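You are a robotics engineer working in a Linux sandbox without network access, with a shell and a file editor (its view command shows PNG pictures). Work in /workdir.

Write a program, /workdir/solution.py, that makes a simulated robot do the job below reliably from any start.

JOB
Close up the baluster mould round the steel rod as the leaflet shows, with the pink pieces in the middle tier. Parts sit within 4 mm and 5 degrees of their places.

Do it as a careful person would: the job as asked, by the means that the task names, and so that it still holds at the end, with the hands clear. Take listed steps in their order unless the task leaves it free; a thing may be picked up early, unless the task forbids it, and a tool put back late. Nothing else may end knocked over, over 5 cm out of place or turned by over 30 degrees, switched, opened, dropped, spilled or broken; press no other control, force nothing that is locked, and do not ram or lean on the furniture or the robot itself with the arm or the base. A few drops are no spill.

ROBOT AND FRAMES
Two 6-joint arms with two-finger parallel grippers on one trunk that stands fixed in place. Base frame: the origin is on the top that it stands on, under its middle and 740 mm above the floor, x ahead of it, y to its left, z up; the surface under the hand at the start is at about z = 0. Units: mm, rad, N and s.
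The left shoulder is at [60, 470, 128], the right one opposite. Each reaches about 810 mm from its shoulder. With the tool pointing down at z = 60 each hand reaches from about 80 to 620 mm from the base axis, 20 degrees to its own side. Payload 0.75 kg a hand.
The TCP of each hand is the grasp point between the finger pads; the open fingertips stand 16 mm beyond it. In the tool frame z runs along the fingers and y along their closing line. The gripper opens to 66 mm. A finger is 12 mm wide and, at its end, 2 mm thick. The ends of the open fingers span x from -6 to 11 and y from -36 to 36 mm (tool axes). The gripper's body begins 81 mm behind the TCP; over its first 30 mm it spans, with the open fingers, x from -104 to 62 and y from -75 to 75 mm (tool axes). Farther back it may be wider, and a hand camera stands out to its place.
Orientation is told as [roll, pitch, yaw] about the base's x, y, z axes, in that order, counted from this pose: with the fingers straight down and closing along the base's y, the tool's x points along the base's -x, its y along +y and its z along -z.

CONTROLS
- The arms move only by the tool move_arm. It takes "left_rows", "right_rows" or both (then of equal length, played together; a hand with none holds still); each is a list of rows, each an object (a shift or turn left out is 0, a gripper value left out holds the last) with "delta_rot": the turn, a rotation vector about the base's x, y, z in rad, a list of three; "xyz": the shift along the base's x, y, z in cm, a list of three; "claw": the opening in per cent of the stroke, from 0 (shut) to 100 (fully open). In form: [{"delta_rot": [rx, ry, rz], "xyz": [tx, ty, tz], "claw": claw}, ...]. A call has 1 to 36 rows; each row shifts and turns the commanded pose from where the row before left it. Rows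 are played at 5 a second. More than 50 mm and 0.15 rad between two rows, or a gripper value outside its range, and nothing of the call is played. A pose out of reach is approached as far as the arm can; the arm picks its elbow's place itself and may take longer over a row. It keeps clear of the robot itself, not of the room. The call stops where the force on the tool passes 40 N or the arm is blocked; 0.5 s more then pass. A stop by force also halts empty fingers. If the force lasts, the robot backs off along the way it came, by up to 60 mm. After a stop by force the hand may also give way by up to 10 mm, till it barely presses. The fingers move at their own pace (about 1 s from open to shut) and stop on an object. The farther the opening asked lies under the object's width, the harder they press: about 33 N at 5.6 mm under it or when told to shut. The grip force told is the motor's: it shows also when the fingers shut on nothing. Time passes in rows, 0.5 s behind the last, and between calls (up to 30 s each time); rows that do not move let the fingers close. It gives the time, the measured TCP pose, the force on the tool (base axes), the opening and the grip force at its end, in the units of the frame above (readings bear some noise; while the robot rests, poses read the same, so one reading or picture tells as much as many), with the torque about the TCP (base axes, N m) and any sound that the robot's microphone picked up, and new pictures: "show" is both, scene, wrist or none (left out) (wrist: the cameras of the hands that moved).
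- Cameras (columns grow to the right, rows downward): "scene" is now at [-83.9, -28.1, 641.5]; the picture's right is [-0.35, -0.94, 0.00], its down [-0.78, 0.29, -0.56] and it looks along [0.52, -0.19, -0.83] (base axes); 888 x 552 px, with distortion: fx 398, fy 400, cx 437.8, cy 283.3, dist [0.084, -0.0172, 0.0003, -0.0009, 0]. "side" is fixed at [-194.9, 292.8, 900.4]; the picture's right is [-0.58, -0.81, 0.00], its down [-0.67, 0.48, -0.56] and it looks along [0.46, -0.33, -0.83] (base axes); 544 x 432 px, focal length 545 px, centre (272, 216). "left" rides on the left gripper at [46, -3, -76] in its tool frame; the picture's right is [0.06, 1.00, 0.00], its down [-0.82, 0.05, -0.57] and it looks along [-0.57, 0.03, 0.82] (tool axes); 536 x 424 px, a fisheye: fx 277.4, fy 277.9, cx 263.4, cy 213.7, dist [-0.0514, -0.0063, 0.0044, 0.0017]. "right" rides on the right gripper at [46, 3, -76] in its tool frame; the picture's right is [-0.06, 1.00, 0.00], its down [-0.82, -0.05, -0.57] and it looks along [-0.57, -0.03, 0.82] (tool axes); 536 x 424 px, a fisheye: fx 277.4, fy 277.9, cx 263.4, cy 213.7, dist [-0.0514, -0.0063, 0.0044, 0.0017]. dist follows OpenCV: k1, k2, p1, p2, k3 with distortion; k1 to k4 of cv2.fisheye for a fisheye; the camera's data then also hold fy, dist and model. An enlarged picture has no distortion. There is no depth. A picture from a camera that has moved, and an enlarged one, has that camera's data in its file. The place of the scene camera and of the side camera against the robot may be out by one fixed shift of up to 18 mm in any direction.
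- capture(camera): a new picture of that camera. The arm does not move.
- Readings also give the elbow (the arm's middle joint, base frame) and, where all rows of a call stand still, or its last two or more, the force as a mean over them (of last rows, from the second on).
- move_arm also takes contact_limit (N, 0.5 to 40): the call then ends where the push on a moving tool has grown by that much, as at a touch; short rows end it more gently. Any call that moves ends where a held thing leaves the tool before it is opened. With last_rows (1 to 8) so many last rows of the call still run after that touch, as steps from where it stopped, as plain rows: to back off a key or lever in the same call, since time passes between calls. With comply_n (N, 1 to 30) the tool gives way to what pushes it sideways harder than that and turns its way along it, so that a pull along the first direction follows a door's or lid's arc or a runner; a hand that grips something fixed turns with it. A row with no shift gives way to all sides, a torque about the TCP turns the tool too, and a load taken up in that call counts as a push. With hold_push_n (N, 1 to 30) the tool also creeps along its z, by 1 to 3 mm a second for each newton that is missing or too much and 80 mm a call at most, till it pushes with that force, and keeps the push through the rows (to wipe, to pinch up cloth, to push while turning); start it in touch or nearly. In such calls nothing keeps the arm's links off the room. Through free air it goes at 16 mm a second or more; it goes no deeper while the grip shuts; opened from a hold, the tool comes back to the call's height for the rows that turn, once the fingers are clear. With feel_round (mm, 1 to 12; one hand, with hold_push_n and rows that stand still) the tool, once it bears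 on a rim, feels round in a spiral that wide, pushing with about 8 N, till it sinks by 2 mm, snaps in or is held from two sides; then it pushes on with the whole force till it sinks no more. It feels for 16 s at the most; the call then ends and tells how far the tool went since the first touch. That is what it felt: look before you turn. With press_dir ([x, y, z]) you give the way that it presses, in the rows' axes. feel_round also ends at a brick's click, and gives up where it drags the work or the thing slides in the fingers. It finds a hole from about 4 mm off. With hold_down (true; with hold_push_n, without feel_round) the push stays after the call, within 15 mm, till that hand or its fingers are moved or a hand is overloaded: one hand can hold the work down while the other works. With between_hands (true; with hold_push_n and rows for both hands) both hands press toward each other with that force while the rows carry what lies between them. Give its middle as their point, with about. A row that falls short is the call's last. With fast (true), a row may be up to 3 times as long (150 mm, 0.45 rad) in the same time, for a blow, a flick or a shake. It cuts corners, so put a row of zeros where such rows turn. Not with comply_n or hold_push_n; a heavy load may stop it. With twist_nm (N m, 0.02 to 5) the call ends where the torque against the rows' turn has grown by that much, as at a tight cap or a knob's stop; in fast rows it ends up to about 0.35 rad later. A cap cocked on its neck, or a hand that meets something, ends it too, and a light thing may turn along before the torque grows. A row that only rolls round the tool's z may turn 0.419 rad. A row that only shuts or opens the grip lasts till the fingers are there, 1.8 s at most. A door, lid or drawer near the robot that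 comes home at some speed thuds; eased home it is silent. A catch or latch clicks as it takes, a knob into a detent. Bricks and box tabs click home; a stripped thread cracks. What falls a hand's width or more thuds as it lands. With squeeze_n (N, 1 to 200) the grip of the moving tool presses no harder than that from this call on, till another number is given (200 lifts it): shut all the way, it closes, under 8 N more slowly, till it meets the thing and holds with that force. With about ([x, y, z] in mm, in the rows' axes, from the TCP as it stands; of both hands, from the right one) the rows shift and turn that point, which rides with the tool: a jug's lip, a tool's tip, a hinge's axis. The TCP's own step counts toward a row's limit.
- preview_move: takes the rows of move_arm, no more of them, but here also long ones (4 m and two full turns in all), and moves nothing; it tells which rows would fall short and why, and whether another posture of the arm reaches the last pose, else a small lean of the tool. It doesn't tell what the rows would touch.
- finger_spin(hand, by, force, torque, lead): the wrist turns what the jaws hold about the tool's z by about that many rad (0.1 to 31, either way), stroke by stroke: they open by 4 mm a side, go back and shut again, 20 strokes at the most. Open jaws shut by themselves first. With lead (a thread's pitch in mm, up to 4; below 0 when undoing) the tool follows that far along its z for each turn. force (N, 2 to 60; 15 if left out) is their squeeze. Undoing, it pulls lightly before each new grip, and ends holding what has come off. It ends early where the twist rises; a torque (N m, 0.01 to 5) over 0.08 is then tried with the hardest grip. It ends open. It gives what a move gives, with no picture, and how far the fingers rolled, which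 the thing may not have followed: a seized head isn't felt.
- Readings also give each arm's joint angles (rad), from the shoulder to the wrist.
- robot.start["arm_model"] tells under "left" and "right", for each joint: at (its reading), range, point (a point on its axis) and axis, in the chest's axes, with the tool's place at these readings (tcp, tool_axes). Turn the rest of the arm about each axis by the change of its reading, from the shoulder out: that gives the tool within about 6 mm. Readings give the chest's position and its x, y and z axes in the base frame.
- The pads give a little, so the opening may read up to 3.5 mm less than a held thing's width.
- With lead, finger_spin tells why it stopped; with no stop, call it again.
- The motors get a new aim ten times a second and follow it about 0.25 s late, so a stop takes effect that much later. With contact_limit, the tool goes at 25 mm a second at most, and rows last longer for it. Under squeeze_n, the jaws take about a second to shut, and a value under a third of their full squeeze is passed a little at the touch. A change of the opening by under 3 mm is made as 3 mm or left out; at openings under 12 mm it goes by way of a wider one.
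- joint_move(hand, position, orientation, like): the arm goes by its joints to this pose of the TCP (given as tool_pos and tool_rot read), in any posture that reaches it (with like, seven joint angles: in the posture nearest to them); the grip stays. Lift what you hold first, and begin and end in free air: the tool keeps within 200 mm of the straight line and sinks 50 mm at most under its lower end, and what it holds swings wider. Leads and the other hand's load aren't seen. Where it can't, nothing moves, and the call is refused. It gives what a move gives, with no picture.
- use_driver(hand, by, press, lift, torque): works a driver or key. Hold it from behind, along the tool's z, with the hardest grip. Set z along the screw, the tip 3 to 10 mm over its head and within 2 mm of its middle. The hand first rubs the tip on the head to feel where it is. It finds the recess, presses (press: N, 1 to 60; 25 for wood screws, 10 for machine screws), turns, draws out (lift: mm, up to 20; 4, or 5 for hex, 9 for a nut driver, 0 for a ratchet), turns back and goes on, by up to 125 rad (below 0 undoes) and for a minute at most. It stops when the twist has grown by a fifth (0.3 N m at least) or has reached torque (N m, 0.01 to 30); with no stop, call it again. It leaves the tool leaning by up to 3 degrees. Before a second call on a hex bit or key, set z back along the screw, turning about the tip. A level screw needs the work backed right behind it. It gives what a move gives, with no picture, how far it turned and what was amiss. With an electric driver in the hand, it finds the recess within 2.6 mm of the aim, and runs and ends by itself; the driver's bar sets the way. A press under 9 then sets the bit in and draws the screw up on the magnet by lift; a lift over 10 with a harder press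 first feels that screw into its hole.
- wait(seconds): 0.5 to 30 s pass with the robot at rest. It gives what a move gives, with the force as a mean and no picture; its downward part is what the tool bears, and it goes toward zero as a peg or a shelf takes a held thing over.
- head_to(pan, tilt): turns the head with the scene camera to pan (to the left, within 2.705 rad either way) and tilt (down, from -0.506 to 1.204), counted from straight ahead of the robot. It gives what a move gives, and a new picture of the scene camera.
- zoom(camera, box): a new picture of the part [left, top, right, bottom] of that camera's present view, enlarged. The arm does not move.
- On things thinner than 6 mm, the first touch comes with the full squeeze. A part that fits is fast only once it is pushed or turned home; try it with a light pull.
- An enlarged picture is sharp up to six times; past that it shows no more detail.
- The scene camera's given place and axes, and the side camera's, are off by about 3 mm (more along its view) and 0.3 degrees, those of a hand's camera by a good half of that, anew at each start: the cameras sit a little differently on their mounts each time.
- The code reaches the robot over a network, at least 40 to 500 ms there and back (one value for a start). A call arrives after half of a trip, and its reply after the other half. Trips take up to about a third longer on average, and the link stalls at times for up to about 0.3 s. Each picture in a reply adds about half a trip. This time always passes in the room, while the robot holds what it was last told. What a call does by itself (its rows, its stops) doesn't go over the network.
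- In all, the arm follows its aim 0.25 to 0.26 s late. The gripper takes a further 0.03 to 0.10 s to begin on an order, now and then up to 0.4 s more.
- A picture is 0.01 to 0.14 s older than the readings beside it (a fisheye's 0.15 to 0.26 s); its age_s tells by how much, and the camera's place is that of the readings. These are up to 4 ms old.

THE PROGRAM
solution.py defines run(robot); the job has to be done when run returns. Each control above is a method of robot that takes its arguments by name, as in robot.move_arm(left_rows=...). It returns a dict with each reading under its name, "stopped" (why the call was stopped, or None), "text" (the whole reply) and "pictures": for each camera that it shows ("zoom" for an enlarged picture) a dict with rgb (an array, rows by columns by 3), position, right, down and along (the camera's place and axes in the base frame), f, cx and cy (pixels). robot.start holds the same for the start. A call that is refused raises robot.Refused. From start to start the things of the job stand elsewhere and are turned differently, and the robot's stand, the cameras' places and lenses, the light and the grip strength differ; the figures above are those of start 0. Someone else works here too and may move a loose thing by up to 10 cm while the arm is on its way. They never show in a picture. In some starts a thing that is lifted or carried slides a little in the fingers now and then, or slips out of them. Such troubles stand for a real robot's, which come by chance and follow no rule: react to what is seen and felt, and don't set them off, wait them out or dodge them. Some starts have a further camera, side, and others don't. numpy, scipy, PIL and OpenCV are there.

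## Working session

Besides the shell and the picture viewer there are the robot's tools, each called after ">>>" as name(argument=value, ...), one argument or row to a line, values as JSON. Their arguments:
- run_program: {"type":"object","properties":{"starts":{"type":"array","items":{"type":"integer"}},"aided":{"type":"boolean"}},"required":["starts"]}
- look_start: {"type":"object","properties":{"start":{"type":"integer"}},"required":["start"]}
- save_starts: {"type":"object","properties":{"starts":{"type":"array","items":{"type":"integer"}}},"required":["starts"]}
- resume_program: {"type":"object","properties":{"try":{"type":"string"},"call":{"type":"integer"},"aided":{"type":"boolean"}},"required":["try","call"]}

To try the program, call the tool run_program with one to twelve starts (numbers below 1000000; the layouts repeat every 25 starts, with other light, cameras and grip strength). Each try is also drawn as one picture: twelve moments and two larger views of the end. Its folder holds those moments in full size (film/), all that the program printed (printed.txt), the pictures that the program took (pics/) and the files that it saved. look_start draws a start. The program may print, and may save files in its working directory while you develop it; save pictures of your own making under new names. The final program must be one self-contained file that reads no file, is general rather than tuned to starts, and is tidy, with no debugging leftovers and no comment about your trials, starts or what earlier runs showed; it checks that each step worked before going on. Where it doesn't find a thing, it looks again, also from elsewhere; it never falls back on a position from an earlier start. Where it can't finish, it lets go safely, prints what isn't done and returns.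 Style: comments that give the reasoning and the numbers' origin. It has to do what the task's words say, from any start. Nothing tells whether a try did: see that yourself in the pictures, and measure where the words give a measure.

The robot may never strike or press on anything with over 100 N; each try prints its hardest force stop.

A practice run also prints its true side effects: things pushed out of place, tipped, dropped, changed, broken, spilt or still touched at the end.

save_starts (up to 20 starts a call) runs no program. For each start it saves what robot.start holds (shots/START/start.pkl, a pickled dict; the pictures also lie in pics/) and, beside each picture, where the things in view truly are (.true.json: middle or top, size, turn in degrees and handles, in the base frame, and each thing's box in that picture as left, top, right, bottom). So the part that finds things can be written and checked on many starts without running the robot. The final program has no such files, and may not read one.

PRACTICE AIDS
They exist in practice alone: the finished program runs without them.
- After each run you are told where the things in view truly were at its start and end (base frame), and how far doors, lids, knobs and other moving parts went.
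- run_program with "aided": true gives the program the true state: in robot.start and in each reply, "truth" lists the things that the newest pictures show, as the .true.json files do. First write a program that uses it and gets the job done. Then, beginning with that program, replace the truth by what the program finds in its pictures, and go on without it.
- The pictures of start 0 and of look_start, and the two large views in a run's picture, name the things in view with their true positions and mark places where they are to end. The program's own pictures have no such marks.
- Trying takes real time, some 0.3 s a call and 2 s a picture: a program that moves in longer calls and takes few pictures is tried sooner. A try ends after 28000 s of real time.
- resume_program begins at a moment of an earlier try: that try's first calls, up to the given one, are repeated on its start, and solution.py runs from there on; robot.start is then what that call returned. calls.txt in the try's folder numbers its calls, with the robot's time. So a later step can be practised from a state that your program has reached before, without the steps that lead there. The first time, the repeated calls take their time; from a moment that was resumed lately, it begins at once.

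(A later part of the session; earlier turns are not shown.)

```bash
cd /workdir && cat dev/f_plan.py dev/hooks.py
```

```text
# ----------------------------------------------------------------------------- planning
class Part:
    def __init__(self, name, shape, T):
        self.name, self.shape, self.T = name, shape, T

    @property
    def middle(self):
        return apply(self.T, self.shape.middle)


def bodies(parts):
    return [(part.shape, part.T) for part in parts]


class Room:
    """What an arm must keep off: the table, the robot's own stands and a box round each part."""

    # The camera's pole with its foot, and each arm's foot plate and turret, measured on pictures.
    STANDS = [((-50, -50, 0), (50, 50, 70)), ((-60, -25, 0), (25, 25, 700))] + [
        ((60 - r, y - r, 0), (60 + r, y + r, top)) for y in (-470, 470) for r, top in ((100, 20), (75, 180))]

    def __init__(self, parts):
        boxes = [(np.eye(4), low, high) for low, high in self.STANDS]
        boxes += [(part.T, low, high) for part in parts for low, high in part.shape.boxes]
        self.frames = np.array([inv(T @ pose(np.add(low, high) / 2)) for T, low, high in boxes])
        self.halves = np.array([np.subtract(high, low) / 2 for _, low, high in boxes])

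    def gaps(self, points):
        """Each point's distance from the nearest box; below zero inside one."""
        local = points @ self.frames[:, :3, :3].transpose(0, 2, 1) + self.frames[:, None, :3, 3]
        beyond = abs(local) - self.halves[:, None]
        return (np.linalg.norm(beyond.clip(0), axis=-1) + beyond.max(-1).clip(None, 0)).min(0)

    def clearance(self, arm, q, points):
        """The least room round the forearm (40 mm thick each way) and these points of the tool frame."""
        placed = apply(arm.corrected(arm.chain.forward(q)), points)
        forearm = np.linspace(*arm.chain.links(q), 12)
        return min(self.gaps(placed).min(), placed[:, 2].min(), self.gaps(forearm).min() - 40)


BODY = Hand(0).body_points()


def hand_points(opening, shape=None, held=None):
    """Points on the hand, and on a part that it holds, in the tool frame."""
    load = [apply(held, box_points(low, high, 14)) for low, high in shape.boxes] if shape else []
    return np.concatenate([Hand(opening).finger_points(), BODY, *load])


def route(arm, start, goal, room, points, margin=28.0):
    """Postures that lead to `goal` as low as keeps `margin` of room: the readings may be 20 mm out on the way.

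    The hand rises at both ends to one level, and is drawn in there as far as the arm's reach or the room asks.
    """
    def least(a, b):
        count = int(abs(b - a).max() / 0.04) + 2
        return min(room.clearance(arm, q, points) for q in np.linspace(a, b, count))

    @cache
    def via(end, level, tuck):
        """The raised posture at one end, and the room to spare on the way up. An end may itself be in a tight spot."""
        q = (start, goal)[end]
        T, inward = arm.chain.forward(q), -np.array([np.cos(q[0]), np.sin(q[0]), 0])
        up = arm.chain.inverse(shifted(T, UP * max(level - T[2, 3], 0) + inward * tuck), q)
        if arm.chain.slack(up) < min(0.02, arm.chain.slack(q) - 0.01):
            return up, -np.inf
        return up, least(q, up) - min(margin, room.clearance(arm, q, points) - 2)

    lowest = min(arm.chain.forward(q)[2, 3] for q in (start, goal))
    tucks = (0, 50, 110, 180, -60)
    options = [(level, a, b) for level in np.arange(lowest, 420, 25) for a in tucks for b in tucks]
    best = (-0.5 * margin, None)
    for level, a, b in sorted(options, key=lambda option: option[0] + 0.4 * (abs(option[1]) + abs(option[2]))):
        vias, spares = zip(via(0, level, a), via(1, level, b))
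        if min(spares) > best[0] + 1:
            spare = min(*spares, least(*vias) - margin)
            if spare >= 0:
                return [*vias, goal]
            best = max(best, (spare - 1, [*vias, goal]), key=first)
    if best[1] is None:
        raise Setback(f"the {arm.side} arm finds no clear way")
    return best[1]


def leaning(tips, lean, camera_up):
    """A grasp that closes along y with the fingertips at `tips`, the hand leaning toward +x by `lean` degrees."""
    R = rot([0, np.radians(lean), 0]) @ FINGERS_DOWN
    if (lean >= 0) != camera_up:
        R = R @ rot(UP * np.pi)
    return pose(np.array(tips) - 16 * R[:, 2], R)


def turns(count):
    return [flat(0, 0, 0, 2 * np.pi * k / count) for k in range(count)]


class Handling:
    """How a kind of part is taken and put.

    grasps: (tool pose in the part's frame, cost). gap: the opening on the way in. width: what the opening reads
    in a good grip. alike: turns that leave the part looking the same. lift: how far it goes straight up when
    picked. sway: how wide it circles while it seeks its seat.
    """

    def __init__(self, grasps, gap, width, alike, lift, sway):
        self.grasps, self.gap, self.width, self.alike = grasps, gap, width, alike
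        self.lift, self.sway = lift, sway


def half_handling():
    """A half is taken at one end, between its parting face and its back: no other flat faces fit the fingers.

    The tips go to the middle of what the cavity leaves of the parting face, 6 mm below the spigot.
    """
    grasps = [(leaning((side * (41 - lean / 40), 22, 36), side * lean, up), abs(lean - 28) / 20 + 0.8 * (not up))
              for side in (1, -1) for lean in (4, 12, 20, 28, 36, 44) for up in (True, False)]
    return Handling(grasps, 60, (40, 47), turns(1), 45, 2.0)


def lug_handling():
    """A frame or the plate is taken across a lug; the tips stay 4 mm above the table."""
    grasps = [(leaning((69, 0, 4), lean, up), abs(lean - 25) / 30 + 0.2 * (not up))
              for lean in (0, 8, 16, 24, 32, 40) for up in (True, False)]
    return Handling(grasps, 42, (17, 23), turns(2), 40, 2.0)


HANDLING = {
    WHITE: half_handling(),
    PINK: half_handling(),
    FRAME: lug_handling(),
    PLATE: lug_handling(),
    SPOUT: Handling([(leaning((-lean / 8, 0, 20), lean, up), abs(lean - 25) / 30 + 0.5 * (not up))
                     for lean in (10, 20, 30, 40) for up in (True, False)],
                    66, (45, 53), turns(12), 40, 2.0),
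    ROD: Handling([(leaning((-3, 0, height), lean, False), abs(lean - 40) / 20 + (height - 70) / 30)
                   for lean in (30, 35, 40, 45, 50) for height in (70, 80, 90)],
                  34, (3.5, 9), turns(12), 62, 1.5),
}
STANDOFF = 75  # mm back along the fingers, where the hand first looks at a part


# Which arm takes which part how. `start` is the part's pose as the grasp counts it, and `turn` takes the
# seat's frame to that count. `entry` is where the part arrives, as a shift in the seat's frame.
Plan = namedtuple("Plan", "cost arm part grasp start turn entry")


def strain(arm, poses):
    """The cost of holding the hand at these poses, which follow one another, and the first posture."""
    postures = [arm.joints(poses[0])]
    for T in poses[1:]:
        postures.append(arm.joints(T, postures[-1]))
    slack = min(map(arm.chain.slack, postures))
    return (np.inf if slack < 0.06 else 6 * max(0.3 - slack, 0)), postures


def crowding(room, arm, q, opening, target=None):
    """The cost of having little room round the fingers and the hand's body."""
    hand = arm.corrected(arm.chain.forward(q))
    fingers = room.gaps(apply(hand, Hand(opening).finger_points())).min()
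    body = room.clearance(arm, q, BODY)
    if target is not None:
        body = min(body, Room([target]).gaps(apply(hand, BODY)).min())
    if fingers < 0.5 or body < 6:
        return np.inf
    return max(5 - fingers, 0) / 2.5 + max(10 - fingers, 0) / 20 + max(20 - body, 0) / 8


def blindness(eye, arm, shape, T, hand):
    """The share of a part that the hand and its forearm hide from the scene camera."""
    points = apply(T, shape.filling[::len(shape.filling) // 61])
    return 1 - unhidden(points, eye, arm.bodies(hand, 25)).mean()


def entries(shape, seat):
    """Where a part may arrive, 30 mm or more clear of the stack, as shifts in its seat's frame."""
    if shape in (WHITE, PINK):  # from behind, since its cavity is open toward the rod
        return [(x, 48, 38) for x in (0, -45, 45)]
    return [(0, 0, 58)] if shape is ROD else [(0, 0, max(232 - seat[2, 3], 44))]  # the rod ends at 200


def ways_to_put(arm, shape, grasp, seat, room, eye):
    """For one grasp: (cost, the turn of the seat, the entry, the posture there)."""
    way = HANDLING[shape]
    for turn in way.alike:
        hand = seat @ turn @ grasp
        for entry in entries(shape, seat):
            cost, postures = strain(arm, [hand @ pose((0, 0, -50)), hand, shifted(hand, rot(UP * yaw_of(seat)) @ entry)])
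            if cost < np.inf:
                cost += crowding(room, arm, postures[1], np.mean(way.width) + 4) + 0.5 * abs(postures[1][3])
            if cost < np.inf:
                yield cost + 3 * blindness(eye, arm, shape, seat, hand) + abs(entry[0]) / 300, turn, entry, postures[-1]


def ways_to_take(arm, part, grasp, room, eye):
    """For one grasp: (cost, the part's pose turned as the grasp counts it, the posture there)."""
    way = HANDLING[part.shape]
    for turn in way.alike:
        hand = part.T @ turn @ grasp
        cost, postures = strain(arm, [hand @ pose((0, 0, -STANDOFF)), hand, shifted(hand, UP * way.lift)])
        if cost < np.inf:
            cost += crowding(room, arm, postures[1], way.gap, part) + 0.3 * abs(postures[1][3])
        if cost < np.inf:
            cost += max(25 - room.clearance(arm, postures[0], hand_points(way.gap)), 0) / 5
            yield cost + blindness(eye, arm, part.shape, part.T, hand), part.T @ turn, postures[1]


def plans(arms, parts, seat, things, eye, mates=()):
    """Every way to bring one of these like parts to the seat, cheapest first. A finger may brush its `mates` there."""
    shape = parts[0].shape
    whole = Room([thing for thing in things if thing not in mates])
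    rooms = [Room([thing for thing in things if thing is not part]) for part in parts]
    found = []
    for arm in arms:
        for grasp, grasp_cost in HANDLING[shape].grasps:
            puts = list(ways_to_put(arm, shape, grasp, seat, whole, eye))
            for part, room in zip(parts, rooms) if puts else ():
                for take_cost, start, q in ways_to_take(arm, part, grasp, room, eye):
                    costs = [put[0] + 0.25 * abs(put[3] - q).max() for put in puts]
                    _, turn, entry, _ = puts[np.argmin(costs)]
                    found.append(Plan(grasp_cost + take_cost + min(costs), arm, part, grasp, start, turn, entry))
    return sorted(found, key=first)




# ---- development hooks
from PIL import Image
import time as _time, pickle, traceback
_REC=open('rec.pkl','wb')
np.set_printoptions(precision=1,suppress=True,linewidth=200)
def ps(T): return f"{T[:3,3]} r{np.degrees(Rotation.from_matrix(T[:3,:3]).as_euler('ZYX')[::-1])}"
def dd(A,B): return between(A,B)*[1,1,1,57.3,57.3,57.3]
_LOG=open('log.txt','w'); _N=[0]; _J=[None]; _S={'settles':[],'fit':None,'plan':None,'fits':None}
def log(*a): _print(f"[{_N[0]} t{max(a_.reply['time_s'] for a_ in _J[0].arms):.0f}]" if _J[0] else '',*a,file=_LOG,flush=True)
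_print=print
def print(*a,**k): _print(*a,**k); log('PRINT',*a)
def overlay(view,items,others):
    im=view.rgb.copy()
    for shape,T in items:
        e=Edges(view,shape,T,[o for o in others+items if o[1] is not T],apply(T,shape.middle))
        if not len(e.pixels): continue
        off,st=e.peaks(4); ok=(st*np.exp(-.5*off**2)).max(1)>0.4
        for p,o in zip(e.pixels,ok): cv2.circle(im,tuple(np.round(p*16).astype(int)),9,(0,255,0) if o else (255,0,0),-1,cv2.LINE_AA,4)
    return im
def wrapm(cls,name):
    def deco(f):
        old=getattr(cls,name); setattr(cls,name,lambda self,*a,**k: f(old,self,*a,**k))
    return deco
_T0=_time.time(); CAP=3000
class Capped(Exception): pass
class Counting:
    def __init__(s,r): s._r=r; s.start=r.start; s.Refused=r.Refused
    def __getattr__(s,n):
        f=getattr(s._r,n)
        def g(**k):
            if _time.time()-_T0>CAP: raise Capped()
            _N[0]+=1; r=f(**k)
            if n in('move_arm','wait'): pickle.dump((_N[0],n,k,{a:b for a,b in r.items() if a not in('pictures',)},[a.command for a in _J[0].arms]),_REC); _REC.flush()
            if r.get('sound'): log('SOUND',r['sound'])
            return r
        return g
SHAPES=dict(WHITE=WHITE,PINK=PINK,FRAME=FRAME,PLATE=PLATE,BASE=BASE,SPOUT=SPOUT,ROD=ROD,HOLDER=HOLDER,LEAFLET=LEAFLET)
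class _P(pickle.Pickler):
    def persistent_id(s,o):
        if isinstance(o,Counting): return 'robot'
        if isinstance(o,Shape): return next(k for k,v in SHAPES.items() if v is o)
def _flat(o): return {k:v for k,v in o.__dict__.items()}
def checkpoint(job,extra=None):
    """state as plain data"""
    nm=lambda p:(p.name,next(k for k,v in SHAPES.items() if v is p.shape),p.T)
    strip=lambda pic:{k:(v[:,:,:]*0 if k=='rgb' else v) for k,v in pic.items()}
    d=dict(n=_N[0],lists={k:[nm(p) for p in getattr(job,k)] for k in('others','loose','stack')},extra=extra,
           head=dict(frame=job.head.frame,home=job.head.home,angles=job.head.angles,grey=job.head.grey,picture=strip(job.head.picture),first=strip(job.head.first)),
           arms=[dict(fr=_flat(a.friction),chain=_flat(a.chain),load=job.loose.index(a.load) if a.load else None,own={k:({x:y for x,y in v.items() if x!='pictures'} if k=='reply' else v) for k,v in a.__dict__.items() if k not in('robot','chain','friction','load')}) for a in job.arms])
    import gzip; pickle.dump(d,gzip.open(f'cp{_N[0]:04d}.gz','wb',1))
def restore(robot,path):
    import gzip; d=pickle.load(gzip.open(path)); job=object.__new__(Job); r=Counting(robot); _N[0]=d['n']
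    def mk(c,a): o=object.__new__(c); o.__dict__.update(a); return o
    job.head=mk(Head,dict(d['head'],robot=r)); job.arms=[mk(Arm,dict(a['own'],robot=r,chain=mk(Chain,a['chain']),friction=mk(Friction,a['fr']))) for a in d['arms']]
    for k,v in d['lists'].items(): setattr(job,k,[Part(n,SHAPES[s],T) for n,s,T in v])
    for a,x in zip(job.arms,d['arms']): a.load=None if x['load'] is None else job.loose[x['load']]
    _J[0]=job; return job,d['extra']
@wrapm(Job,'__init__')
def _(old,self,robot): old(self,Counting(robot)); _J[0]=self
@wrapm(Job,'take_stock')
def _(old,self):
    try: old(self)
    finally: log('STOCK',' | '.join(f"{t.name} {t.T[:3,3]} {np.degrees(yaw_of(t.T)):.0f}" for t in self.things))
@wrapm(Job,'choose')
def _(old,self,step): checkpoint(self); return old(self,step)
@wrapm(Job,'still_there')
def _(old,self,part):
    _S['fits']=None; r=old(self,part); f=_S['fits']
    if f and (not r or f[0].support<0.68): log('  there?',part.name,r,f'{f[0].support:.2f}/{f[0].count}')
    return r
_refine=refine
def refine(*a,**k): r=_refine(*a,**k); _S['fits']=r[1]; return r
@wrapm(Job,'settle')
def _(old,self,arm,wrist,scene,free,marks,*a):
    r=old(self,arm,wrist,scene,free,marks,*a); _S['settles'].append((r,wrist,scene,list(free),list(marks),_S['fits'],arm.true,{t:t.T for t in self.things})); return r
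def _sight(old,self,arm,*a,**k):
    _S['settles']=[]; t0=_time.process_time(); part=a[0] if isinstance(a[0],Part) else arm.load
    try: return old(self,arm,*a,**k)
    finally:
      if _S['settles']:
        (merit,own,found,hand),wrist,scene,free,marks,fits,before,poses=max(_S['settles'],key=lambda s:s[0][0]); T=found[part]; cpu=_time.process_time()-t0
        B=lambda ts:[(t.shape,found.get(t,poses[t])) for t in ts]
        a=overlay(scene,B(free),B([t for t in poses if t not in free])+arm.bodies(hand,arm.opening))
        b=overlay(wrist.moved(hand@inv(before)),B(free+marks),B([t for t in poses if t not in free+marks])+[(Hand(arm.opening,()),hand)])
        o=np.zeros((max(a.shape[0],b.shape[0]),a.shape[1]+b.shape[1],3),np.uint8); o[:a.shape[0],:a.shape[1]]=a; o[:b.shape[0],a.shape[1]:]=b
        Image.fromarray(o).save(f'o{_N[0]:04d}.jpg',quality=85)
        p=_S['plan']; F=_S['fit']; extra=''
        if arm.load:
            extra=f"in{dd(p.grasp,inv(T)@hand)}"
            if F is not None:
                S=F.seat()@F.turn; f=corners(part.shape).mean(0); extra+=f" OFF{apply(T,f)-apply(S,f)}{dd(S,T)[3:]}"+''.join(f" n{(found[t]-poses[t])[:2,3]}" for t in free[1:])
        elif F is not None: S=F.seat()@p.turn; f=corners(part.shape).mean(0); extra=f'REST{apply(T,f)-apply(S,f)}{dd(S,T)[3:]}'
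        elif p is not None: extra=f"off{dd(T@p.grasp,hand)} moved{dd(poses[part],T)[[0,1,5]]}"
        log(f"  see x{len(_S['settles'])} {cpu:.1f}s m{merit:.2f}",' '.join(f'{f.support*100:.0f}/{f.count}' for f in fits),'dh',dd(before,hand),extra)
wrapm(Job,'sight_loose')(_sight); wrapm(Job,'sight_held')(_sight)
@wrapm(Arm,'move')
def _(old,self,true,*a,**k):
    n=_N[0]; r=old(self,true,*a,**k); log('  move',_N[0]-n,np.round(self.miss(true,k.get('point',(0,0,16))),1)); return r
@wrapm(Arm,'wriggle')
def _(old,self,true,sway,point):
    r=old(self,true,sway,point); F=_S['fit']; S=F.seat()@F.turn; f=apply(S,corners(F.shape).mean(0))
    log(f'  wrig {sway:.1f} aim',apply(true,point)-f,'got',apply(self.true,point)-f,dd(true,self.true)[3:],'F',np.round(self.reply[self.side+'_ft_force'])); return r
@wrapm(Arm,'grip')
def _(old,self,*a,**k): old(self,*a,**k); log('  grip',self.opening)
@wrapm(Job,'travel')
def _(old,self,arm,goal,*a,**k):
    old(self,arm,goal,*a,**k); log('  travel',arm.side,'miss',dd(arm.chain.forward(goal),arm.read)[:3],'q',np.round(arm.q,2).tolist())
@wrapm(Job,'pick')
def _(old,self,plan):
    _S['plan']=plan; _S['fit']=None; G=plan.grasp
    log('PICK',plan.part.name,plan.arm.side,f"lean{np.degrees(np.arccos(-G[2,2])):.0f}{'u' if G[2,0]>0 else 'd'} cost{plan.cost:.1f}",ps(plan.start),'entry',plan.entry); old(self,plan)
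@wrapm(Fitting,'carry_out')
def _(old,self):
    p=self.plan; job=self.job; _S['fit']=self; _S['plan']=p
    checkpoint(job,dict(arm=job.arms.index(p.arm),part=job.loose.index(p.part),rest=(p.grasp,p.start,p.turn,p.entry))); log('PLACE',self.step.name)
    try: old(self)
    finally: _S['fit']=None
    f=corners(self.shape).mean(0); S=job.seat(self.step)@p.turn
    log('PLACED',self.step.name,apply(p.part.T,f)-apply(S,f),dd(S,p.part.T)[3:])
_run=run
def run(robot):
    t0=_time.time()
    try: _run(robot)
    except Capped: pass
    except Exception as e: log(traceback.format_exc()); _print('CRASH',repr(e)[:200])
    finally: print('left',len(_J[0].steps_left),'calls',_N[0],'real',round(_time.time()-t0),'cpu',round(_time.process_time()))
```

```bash
cd /workdir && cat dev/a_base.py dev/b_shapes.py dev/d_kin.py
```

```text
import copy
from collections import namedtuple
from functools import cache

import cv2
import numpy as np
from scipy.spatial.transform import Rotation

UP = np.array([0.0, 0.0, 1.0])


# ----------------------------------------------------------------------------- poses
def rot(vector):
    return Rotation.from_rotvec(np.asarray(vector, float)).as_matrix()


def rotvec(matrix):
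    return Rotation.from_matrix(matrix).as_rotvec()


def pose(position=(0, 0, 0), rotation=None):
    T = np.eye(4)
    T[:3, 3] = position
    if rotation is not None:
        T[:3, :3] = rotation
    return T


def flat(x, y, z, yaw):
    return pose((x, y, z), rot(UP * yaw))


def inv(T):
    return pose(-T[:3, :3].T @ T[:3, 3], T[:3, :3].T)


def apply(T, points):
    return np.asarray(points, float) @ T[:3, :3].T + T[:3, 3]


def shifted(T, shift):
    return pose(T[:3, 3] + shift, T[:3, :3])


def nudged(T, step, about):
    """T shifted by step[:3] and turned by step[3:] round the point `about`, in the outer frame."""
    R = rot(step[3:])
    return pose(about + R @ (T[:3, 3] - about) + step[:3], R @ T[:3, :3])


def between(A, B):
    """The shift and the turn that take pose A to pose B."""
    return np.r_[B[:3, 3] - A[:3, 3], rotvec(B[:3, :3] @ A[:3, :3].T)]


def blend(A, B, share):
    return nudged(A, between(A, B) * share, A[:3, 3])


def yaw_of(T):
    return np.arctan2(T[1, 0], T[0, 0])


def tilt_of(T):
    return np.degrees(np.arccos(np.clip(T[2, 2], -1, 1)))


def wrap(angle, period=2 * np.pi):
    return (angle + period / 2) % period - period / 2


def norm(vector):
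    return float(np.linalg.norm(vector))


def first(pair):
    return pair[0]


# ----------------------------------------------------------------------------- shapes
def ring(radius, z, start=0.0, end=2 * np.pi):
    angle = np.linspace(start, end, 40)
    return np.c_[radius * np.cos(angle), radius * np.sin(angle), np.full(40, z)]


def outline(corners, z):
    """The sides of a closed polygon at height z."""
    points = [(x, y, z) for x, y in corners]
    return list(zip(points, points[1:] + points[:1]))


def oblong(a, b):
    return [(a, b), (-a, b), (-a, -b), (a, -b)]


def prism(corners, low, high):
    return outline(corners, low) + outline(corners, high) + [((x, y, low), (x, y, high)) for x, y in corners]


def in_box(P, a, b, low, high):
    return (abs(P[..., 0]) < a) & (abs(P[..., 1]) < b) & (P[..., 2] > low) & (P[..., 2] < high)


def radius_of(P):
    return np.hypot(P[..., 0], P[..., 1])


def lattice(low, high, pitch):
    axes = [np.linspace(a, b, int((b - a) / pitch) + 2) for a, b in zip(low, high)]
    return np.stack(np.meshgrid(*axes), -1).reshape(-1, 3)


def box_points(low, high, pitch):
    grid = lattice(low, high, pitch)
    return grid[np.any((grid == low) | (grid == high), 1)]


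class Shape:
    """A part as the cameras see it: points on its sharp edges and a test for what is solid.

    `cones` lists round walls as (r_low, z_low, r_high, z_high): their outline depends on the view.
    """

    def __init__(self, colour, lines, solid, cones=(), pitch=2.5, boxes=None):
        self.colour, self.solid, self.cones = colour, solid, cones
        points, tangents = [], []
        for line in lines:
            line = np.asarray(line, float)
            steps = np.diff(line, axis=0)
            run = np.r_[0, np.cumsum(np.linalg.norm(steps, axis=1))]
            count = max(1, int(run[-1] / pitch))
            at = (np.arange(count) + 0.5) * run[-1] / count
            points.append(np.stack([np.interp(at, run, line[:, k]) for k in range(3)], 1))
            tangents.append(steps[np.searchsorted(run, at) - 1])
        self.points = np.concatenate(points)
        self.tangents = np.concatenate(tangents)
        self.tangents /= np.linalg.norm(self.tangents, axis=1, keepdims=True)
        self.low, self.high = self.points.min(0), self.points.max(0)
        self.middle = (self.low + self.high) / 2
        self.reach = np.linalg.norm(self.points - self.middle, axis=1).max()
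        grid = lattice(self.low + 0.5, self.high - 0.5, 3.5)
        self.filling = grid[solid(grid)]
        self.boxes = boxes or [(self.low, self.high)]

    def edges(self, eye):
        """Edge points and their directions for a camera at `eye`, all in the part's frame."""
        points, tangents = [self.points], [self.tangents]
        for r0, z0, r1, z1 in self.cones:
            # A ray grazes a cone where the wall's normal is square to it.
            grazing = (r0 + (r1 - r0) / (z1 - z0) * (eye[2] - z0)) / max(radius_of(eye), 1e-6)
            if abs(grazing) < 1:
                for side in (1, -1):
                    angle = np.arctan2(eye[1], eye[0]) + side * np.arccos(grazing)
                    out = np.array([np.cos(angle), np.sin(angle), 0])
                    low, run = out * r0 + UP * z0, out * (r1 - r0) + UP * (z1 - z0)
                    share = np.arange(1, norm(run), 2.0) / norm(run)
                    points.append(low + share[:, None] * run)
                    tangents.append(np.tile(run / norm(run), (len(share), 1)))
        return np.concatenate(points), np.concatenate(tangents)


def half_shape(colour, waist, a=50.03, b=43.87, sa=46.04, sb=39.86, h=8, H=50, ch=1.5, mouth=25.82, lip=4):
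    """Half a tier. Origin: the cavity's axis at the foot; the parting face is y = 0, the back at +y."""
    def cavity(z):
        return mouth + (waist - mouth) * np.sin(np.pi * np.clip((z - lip) / (H - 2 * lip), 0, 1))

    def open_outline(x, y, z):
        return [((x, 0, z), (x, y, z)), ((x, y, z), (-x, y, z)), ((-x, y, z), (-x, 0, z))]

    lines = []
    for face, edge, shoulder in ((0, ch, h), (H, H - ch, H - h)):
        lines += open_outline(sa - ch, sb - ch, face) + open_outline(sa, sb, edge)
        lines += open_outline(sa, sb, shoulder) + open_outline(a, b, shoulder) + [ring(mouth, face, 0, np.pi)]
        for s in (1, -1):
            lines += [((s * mouth, 0, face), (s * (sa - ch), 0, face)), ((s * sa, 0, shoulder), (s * a, 0, shoulder))]
            lines += [((s * sa, y, edge), (s * sa, y, shoulder)) for y in (0, sb)]
    z = np.linspace(lip, H - lip, 23)
    for s in (1, -1):
        lines += [((s * a, y, h), (s * a, y, H - h)) for y in (0, b)] + [np.c_[s * cavity(z), 0 * z, z]]

    def solid(P):
        inset = np.clip(abs(P[..., 2] - H / 2) - (H / 2 - ch), 0, None)
        block = in_box(P, a, b, h, H - h) | in_box(P, sa - inset, sb - inset, 0, H)
        return block & (P[..., 1] > 0) & (radius_of(P) > cavity(P[..., 2]))

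    return Shape(colour, lines, solid)


def lugged_outline(a, b, L, w):
    side = [(a, -b), (a, -w), (L, -w), (L, w), (a, w), (a, b)]
    return side + [(-x, -y) for x, y in side]


def lugged_boxes(a, b, L, w, H):
    return [((-a, -b, 0), (a, b, H)), ((-L, -w, 0), (L, w, H))]


def frame_shape(a=56.74, b=50.75, L=81.75, w=10.8, H=14.4, pa=46.97, pb=40.93):
    def solid(P):
        return (in_box(P, a, b, 0, H) | in_box(P, L, w, 0, H)) & ~in_box(P, pa, pb, -1, H + 1)

    lines = prism(lugged_outline(a, b, L, w), 0, H) + prism(oblong(pa, pb), 0, H)
    return Shape("blue", lines, solid, boxes=lugged_boxes(a, b, L, w, H))


def plate_shape(a=56.75, b=50.74, L=81.8, w=10.85, H=19.43, hole=15.85, recess=8.7):
    def solid(P):
        body = (in_box(P, a, b, 0, H) | in_box(P, L, w, 0, H)) & (radius_of(P) > hole)
        return body & ~in_box(P, 47, 41, -1, recess)

    lines = prism(lugged_outline(a, b, L, w), 0, H) + [ring(hole, H), ring(hole, recess)]
    return Shape("green", lines, solid, boxes=lugged_boxes(a, b, L, w, H))


def base_shape(a=65.77, b=59.78, low=8.2, H=36.8, pa=47.02, pb=40.93, floor=30, hole=4.4):
    def solid(P):
        return in_box(P, a, b, 0, H) & ~in_box(P, pa, pb, floor, H + 1)

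    lines = prism(oblong(a, b), low, H) + prism(oblong(pa, pb), floor, H) + [ring(hole, floor)]
    return Shape("yellow", lines, solid, boxes=[((-a, -b, 0), (a, b, H)), ((-a - 20, -b - 20, 0), (a + 20, b + 20, low))])


def spout_shape(top=26, H=38, foot=23, neck=10, inner=22.9, bore=12.3, ledge=12.1, plug=15):
    def solid(P):
        r, z = radius_of(P), P[..., 2]
        outer = np.where(z > neck, foot + (top - foot) * (z - neck) / (H - neck), plug)
        return (z > 0) & (z < H) & (r < outer) & (r > np.where(z > ledge, outer - (top - inner), bore))

    lines = [ring(top, H), ring(inner, H), ring(foot, neck), ring(bore, ledge), ring(plug, 0)]
    return Shape("orange", lines, solid, cones=[(foot, neck, top, H)], pitch=2)


def rod_shape(r=4, H=190):
    def solid(P):
        return (radius_of(P) < r - 0.1) & (P[..., 2] > 0) & (P[..., 2] < H)

    return Shape("steel", [ring(r, 0), ring(r, H)], solid, cones=[(r, 0, r, H)], pitch=1)


def holder_shape(a=29.75, H=35.7):
    return Shape("brown", prism(oblong(a, a), 0, H), lambda P: in_box(P, a, a, 0, H))


def leaflet_shape(a=210, H=297):
    """An A3 sheet. Origin: the middle of its foot; it stands leaning back."""
    return Shape("paper", prism(oblong(a, 1), 0, H), lambda P: in_box(P, a, 1, 0, H), boxes=[((-a, -1, 0), (a, 80, H))])


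class Hand:
    """The gripper as a solid in the tool frame, measured on pictures of it. The tips are at z = 16."""

    middle, reach = np.array([0.0, 0.0, -100.0]), 150.0
    RAIL = ((-24, -75, -100), (24, 75, -74))
    WRIST = ((-30, -32, -230), (30, 32, -100))
    CAMERA = ((24, -14, -94), (62, 14, -72))
    MOUNT = ((-110, -24, -137), (-55, 24, -86))
    BRACKET = ((-55, -12, -125), (-24, 12, -98))

    def __init__(self, opening, boxes=(RAIL, WRIST, CAMERA, MOUNT, BRACKET)):
        self.opening, self.boxes = opening, boxes

    def finger(self, back):
        """Half width, inner and outer face of a finger, `back` mm behind its tip."""
        half = self.opening / 2
        return np.minimum(5.5 + 0.34 * back, 29), half + 0.1 * back, half + 2 + np.minimum(0.45 * back, 24)

    def solid(self, P):
        back = 16 - P[..., 2]
        width, inner, outer = self.finger(back)
        across = abs(P[..., 1])
        hit = (back > -1) & (back < 92) & (abs(P[..., 0]) < width + 1) & (across > inner - 1) & (across < outer + 1)
        for low, high in self.boxes:
            hit |= np.all((P > low) & (P < high), -1)
        return hit

    def finger_points(self):
        back = np.arange(0, 92, 7.0)
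        width, inner, outer = self.finger(back)
        rib = 5.5 + 0.1 * back  # the outer side is only a rib
        return np.concatenate([np.c_[a * x, s * y, 16 - back]
                               for a in (-1, 0, 1) for s in (-1, 1) for x, y in ((width, inner), (rib, outer))])

    def body_points(self):
        return np.concatenate([box_points(low, high, 16) for low, high in self.boxes])


class Forearm:
    """What the forearm hides: a bar along z, from the wrist to the elbow."""

    middle, reach = np.array([0.0, 0.0, 140.0]), 180.0

    @staticmethod
    def solid(P):
        return radius_of(P) < 36


WHITE, PINK = half_shape("white", 17), half_shape("pink", 34)
FRAME, PLATE, BASE, SPOUT = frame_shape(), plate_shape(), base_shape(), spout_shape()
ROD, HOLDER, LEAFLET = rod_shape(), holder_shape(), leaflet_shape()


# ----------------------------------------------------------------------------- arms
FINGERS_DOWN = np.diag([-1.0, 1.0, -1.0])


class Chain:
    """An arm's kinematics: waist, shoulder, elbow and a wrist whose three axes meet. Sizes from robot.start.

    All angles are zero with the arm straight up; the wrist is kept bent the way it is at the start.
    """

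    def __init__(self, start, side):
        model = start["arm_model"][side]
        chest = pose(start["chest position"], np.array(start["chest axes"]).T)
        live = np.linalg.norm(model["axis"], axis=1) > 0.5  # the third of the seven joints is a dummy
        _, self.shoulder, elbow, _, wrist, _ = apply(chest, np.array(model["point"])[live])
        tool = chest @ pose(model["tcp"], Rotation.from_matrix(np.array(model["tool_axes"]).T).as_matrix())
        self.upper, self.fore, self.hand = norm(elbow - self.shoulder), norm(wrist - elbow), norm(tool[:3, 3] - wrist)
        zero = (self.inverse(tool) - np.array(model["at"])[live]) * [0, 1, 1, 0, 1, 0]
        self.limits = np.array(model["range"])[live] + zero[:, None]

    def links(self, q):
        """The elbow's and the wrist's places."""
        out = np.array([np.cos(q[0]), np.sin(q[0]), 0])
        elbow = self.shoulder + self.upper * (out * np.sin(q[1]) + UP * np.cos(q[1]))
        return elbow, elbow + self.fore * (out * np.sin(q[1] + q[2]) + UP * np.cos(q[1] + q[2]))

    def forward(self, q):
        R = (Rotation.from_euler("ZY", (q[0], q[1] + q[2])) * Rotation.from_euler("ZYZ", q[3:])).as_matrix()
        return pose(self.links(q)[1] + self.hand * R[:, 2], R)

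    def inverse(self, T, near=np.zeros(6)):
        """Joint angles for a pose, within half a turn of `near`. Too far a pose gives the stretched arm."""
        to_wrist = T[:3, 3] - self.hand * T[:3, 2] - self.shoulder
        cosine = (to_wrist @ to_wrist - self.upper ** 2 - self.fore ** 2) / (2 * self.upper * self.fore)
        bend = np.arccos(np.clip(cosine, -1, 1))
        lean = (np.arctan2(radius_of(to_wrist), to_wrist[2])
                - np.arctan2(self.fore * np.sin(bend), self.upper + self.fore * np.cos(bend)))
        heading = np.arctan2(to_wrist[1], to_wrist[0])
        W = Rotation.from_euler("ZY", (heading, lean + bend)).as_matrix().T @ T[:3, :3]
        wrist = np.arctan2(W[1, 2], W[0, 2]), np.arccos(np.clip(W[2, 2], -1, 1)), np.arctan2(W[2, 1], -W[2, 0])
        return near + wrap(np.r_[heading, lean, bend, wrist] - near)

    def swaying(self, q, point):
        """Joint steps that shift a point of the tool frame by 1 mm along x and y, with little turn or lift.

        Shoulder and elbow are left out: their friction swallows small steps.
        """
        nimble = np.eye(6)[[0, 3, 4, 5]]
        here, *there = (self.forward(q + 1e-4 * step) @ pose(point) for step in [0, *nimble])
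        motion = np.array([between(here, T) for T in there]).T / 1e-4 * np.array([1, 1, 0.15, 20, 20, 60])[:, None]
        return np.linalg.pinv(motion)[:, :2].T @ nimble

    def slack(self, q):
        """How far (rad) a posture is from a joint's stop, a straight elbow or wrist, or the wrist over the waist.

        Near the last three, small steps of the tool take large steps of the joints.
        """
        over_waist = radius_of(self.links(q)[1] - self.shoulder) / 200 - 0.4
        stops = min((q - self.limits[:, 0]).min(), (self.limits[:, 1] - q).min())
        return min(stops, q[2] - 0.25, q[4] - 0.15, over_waist)
```

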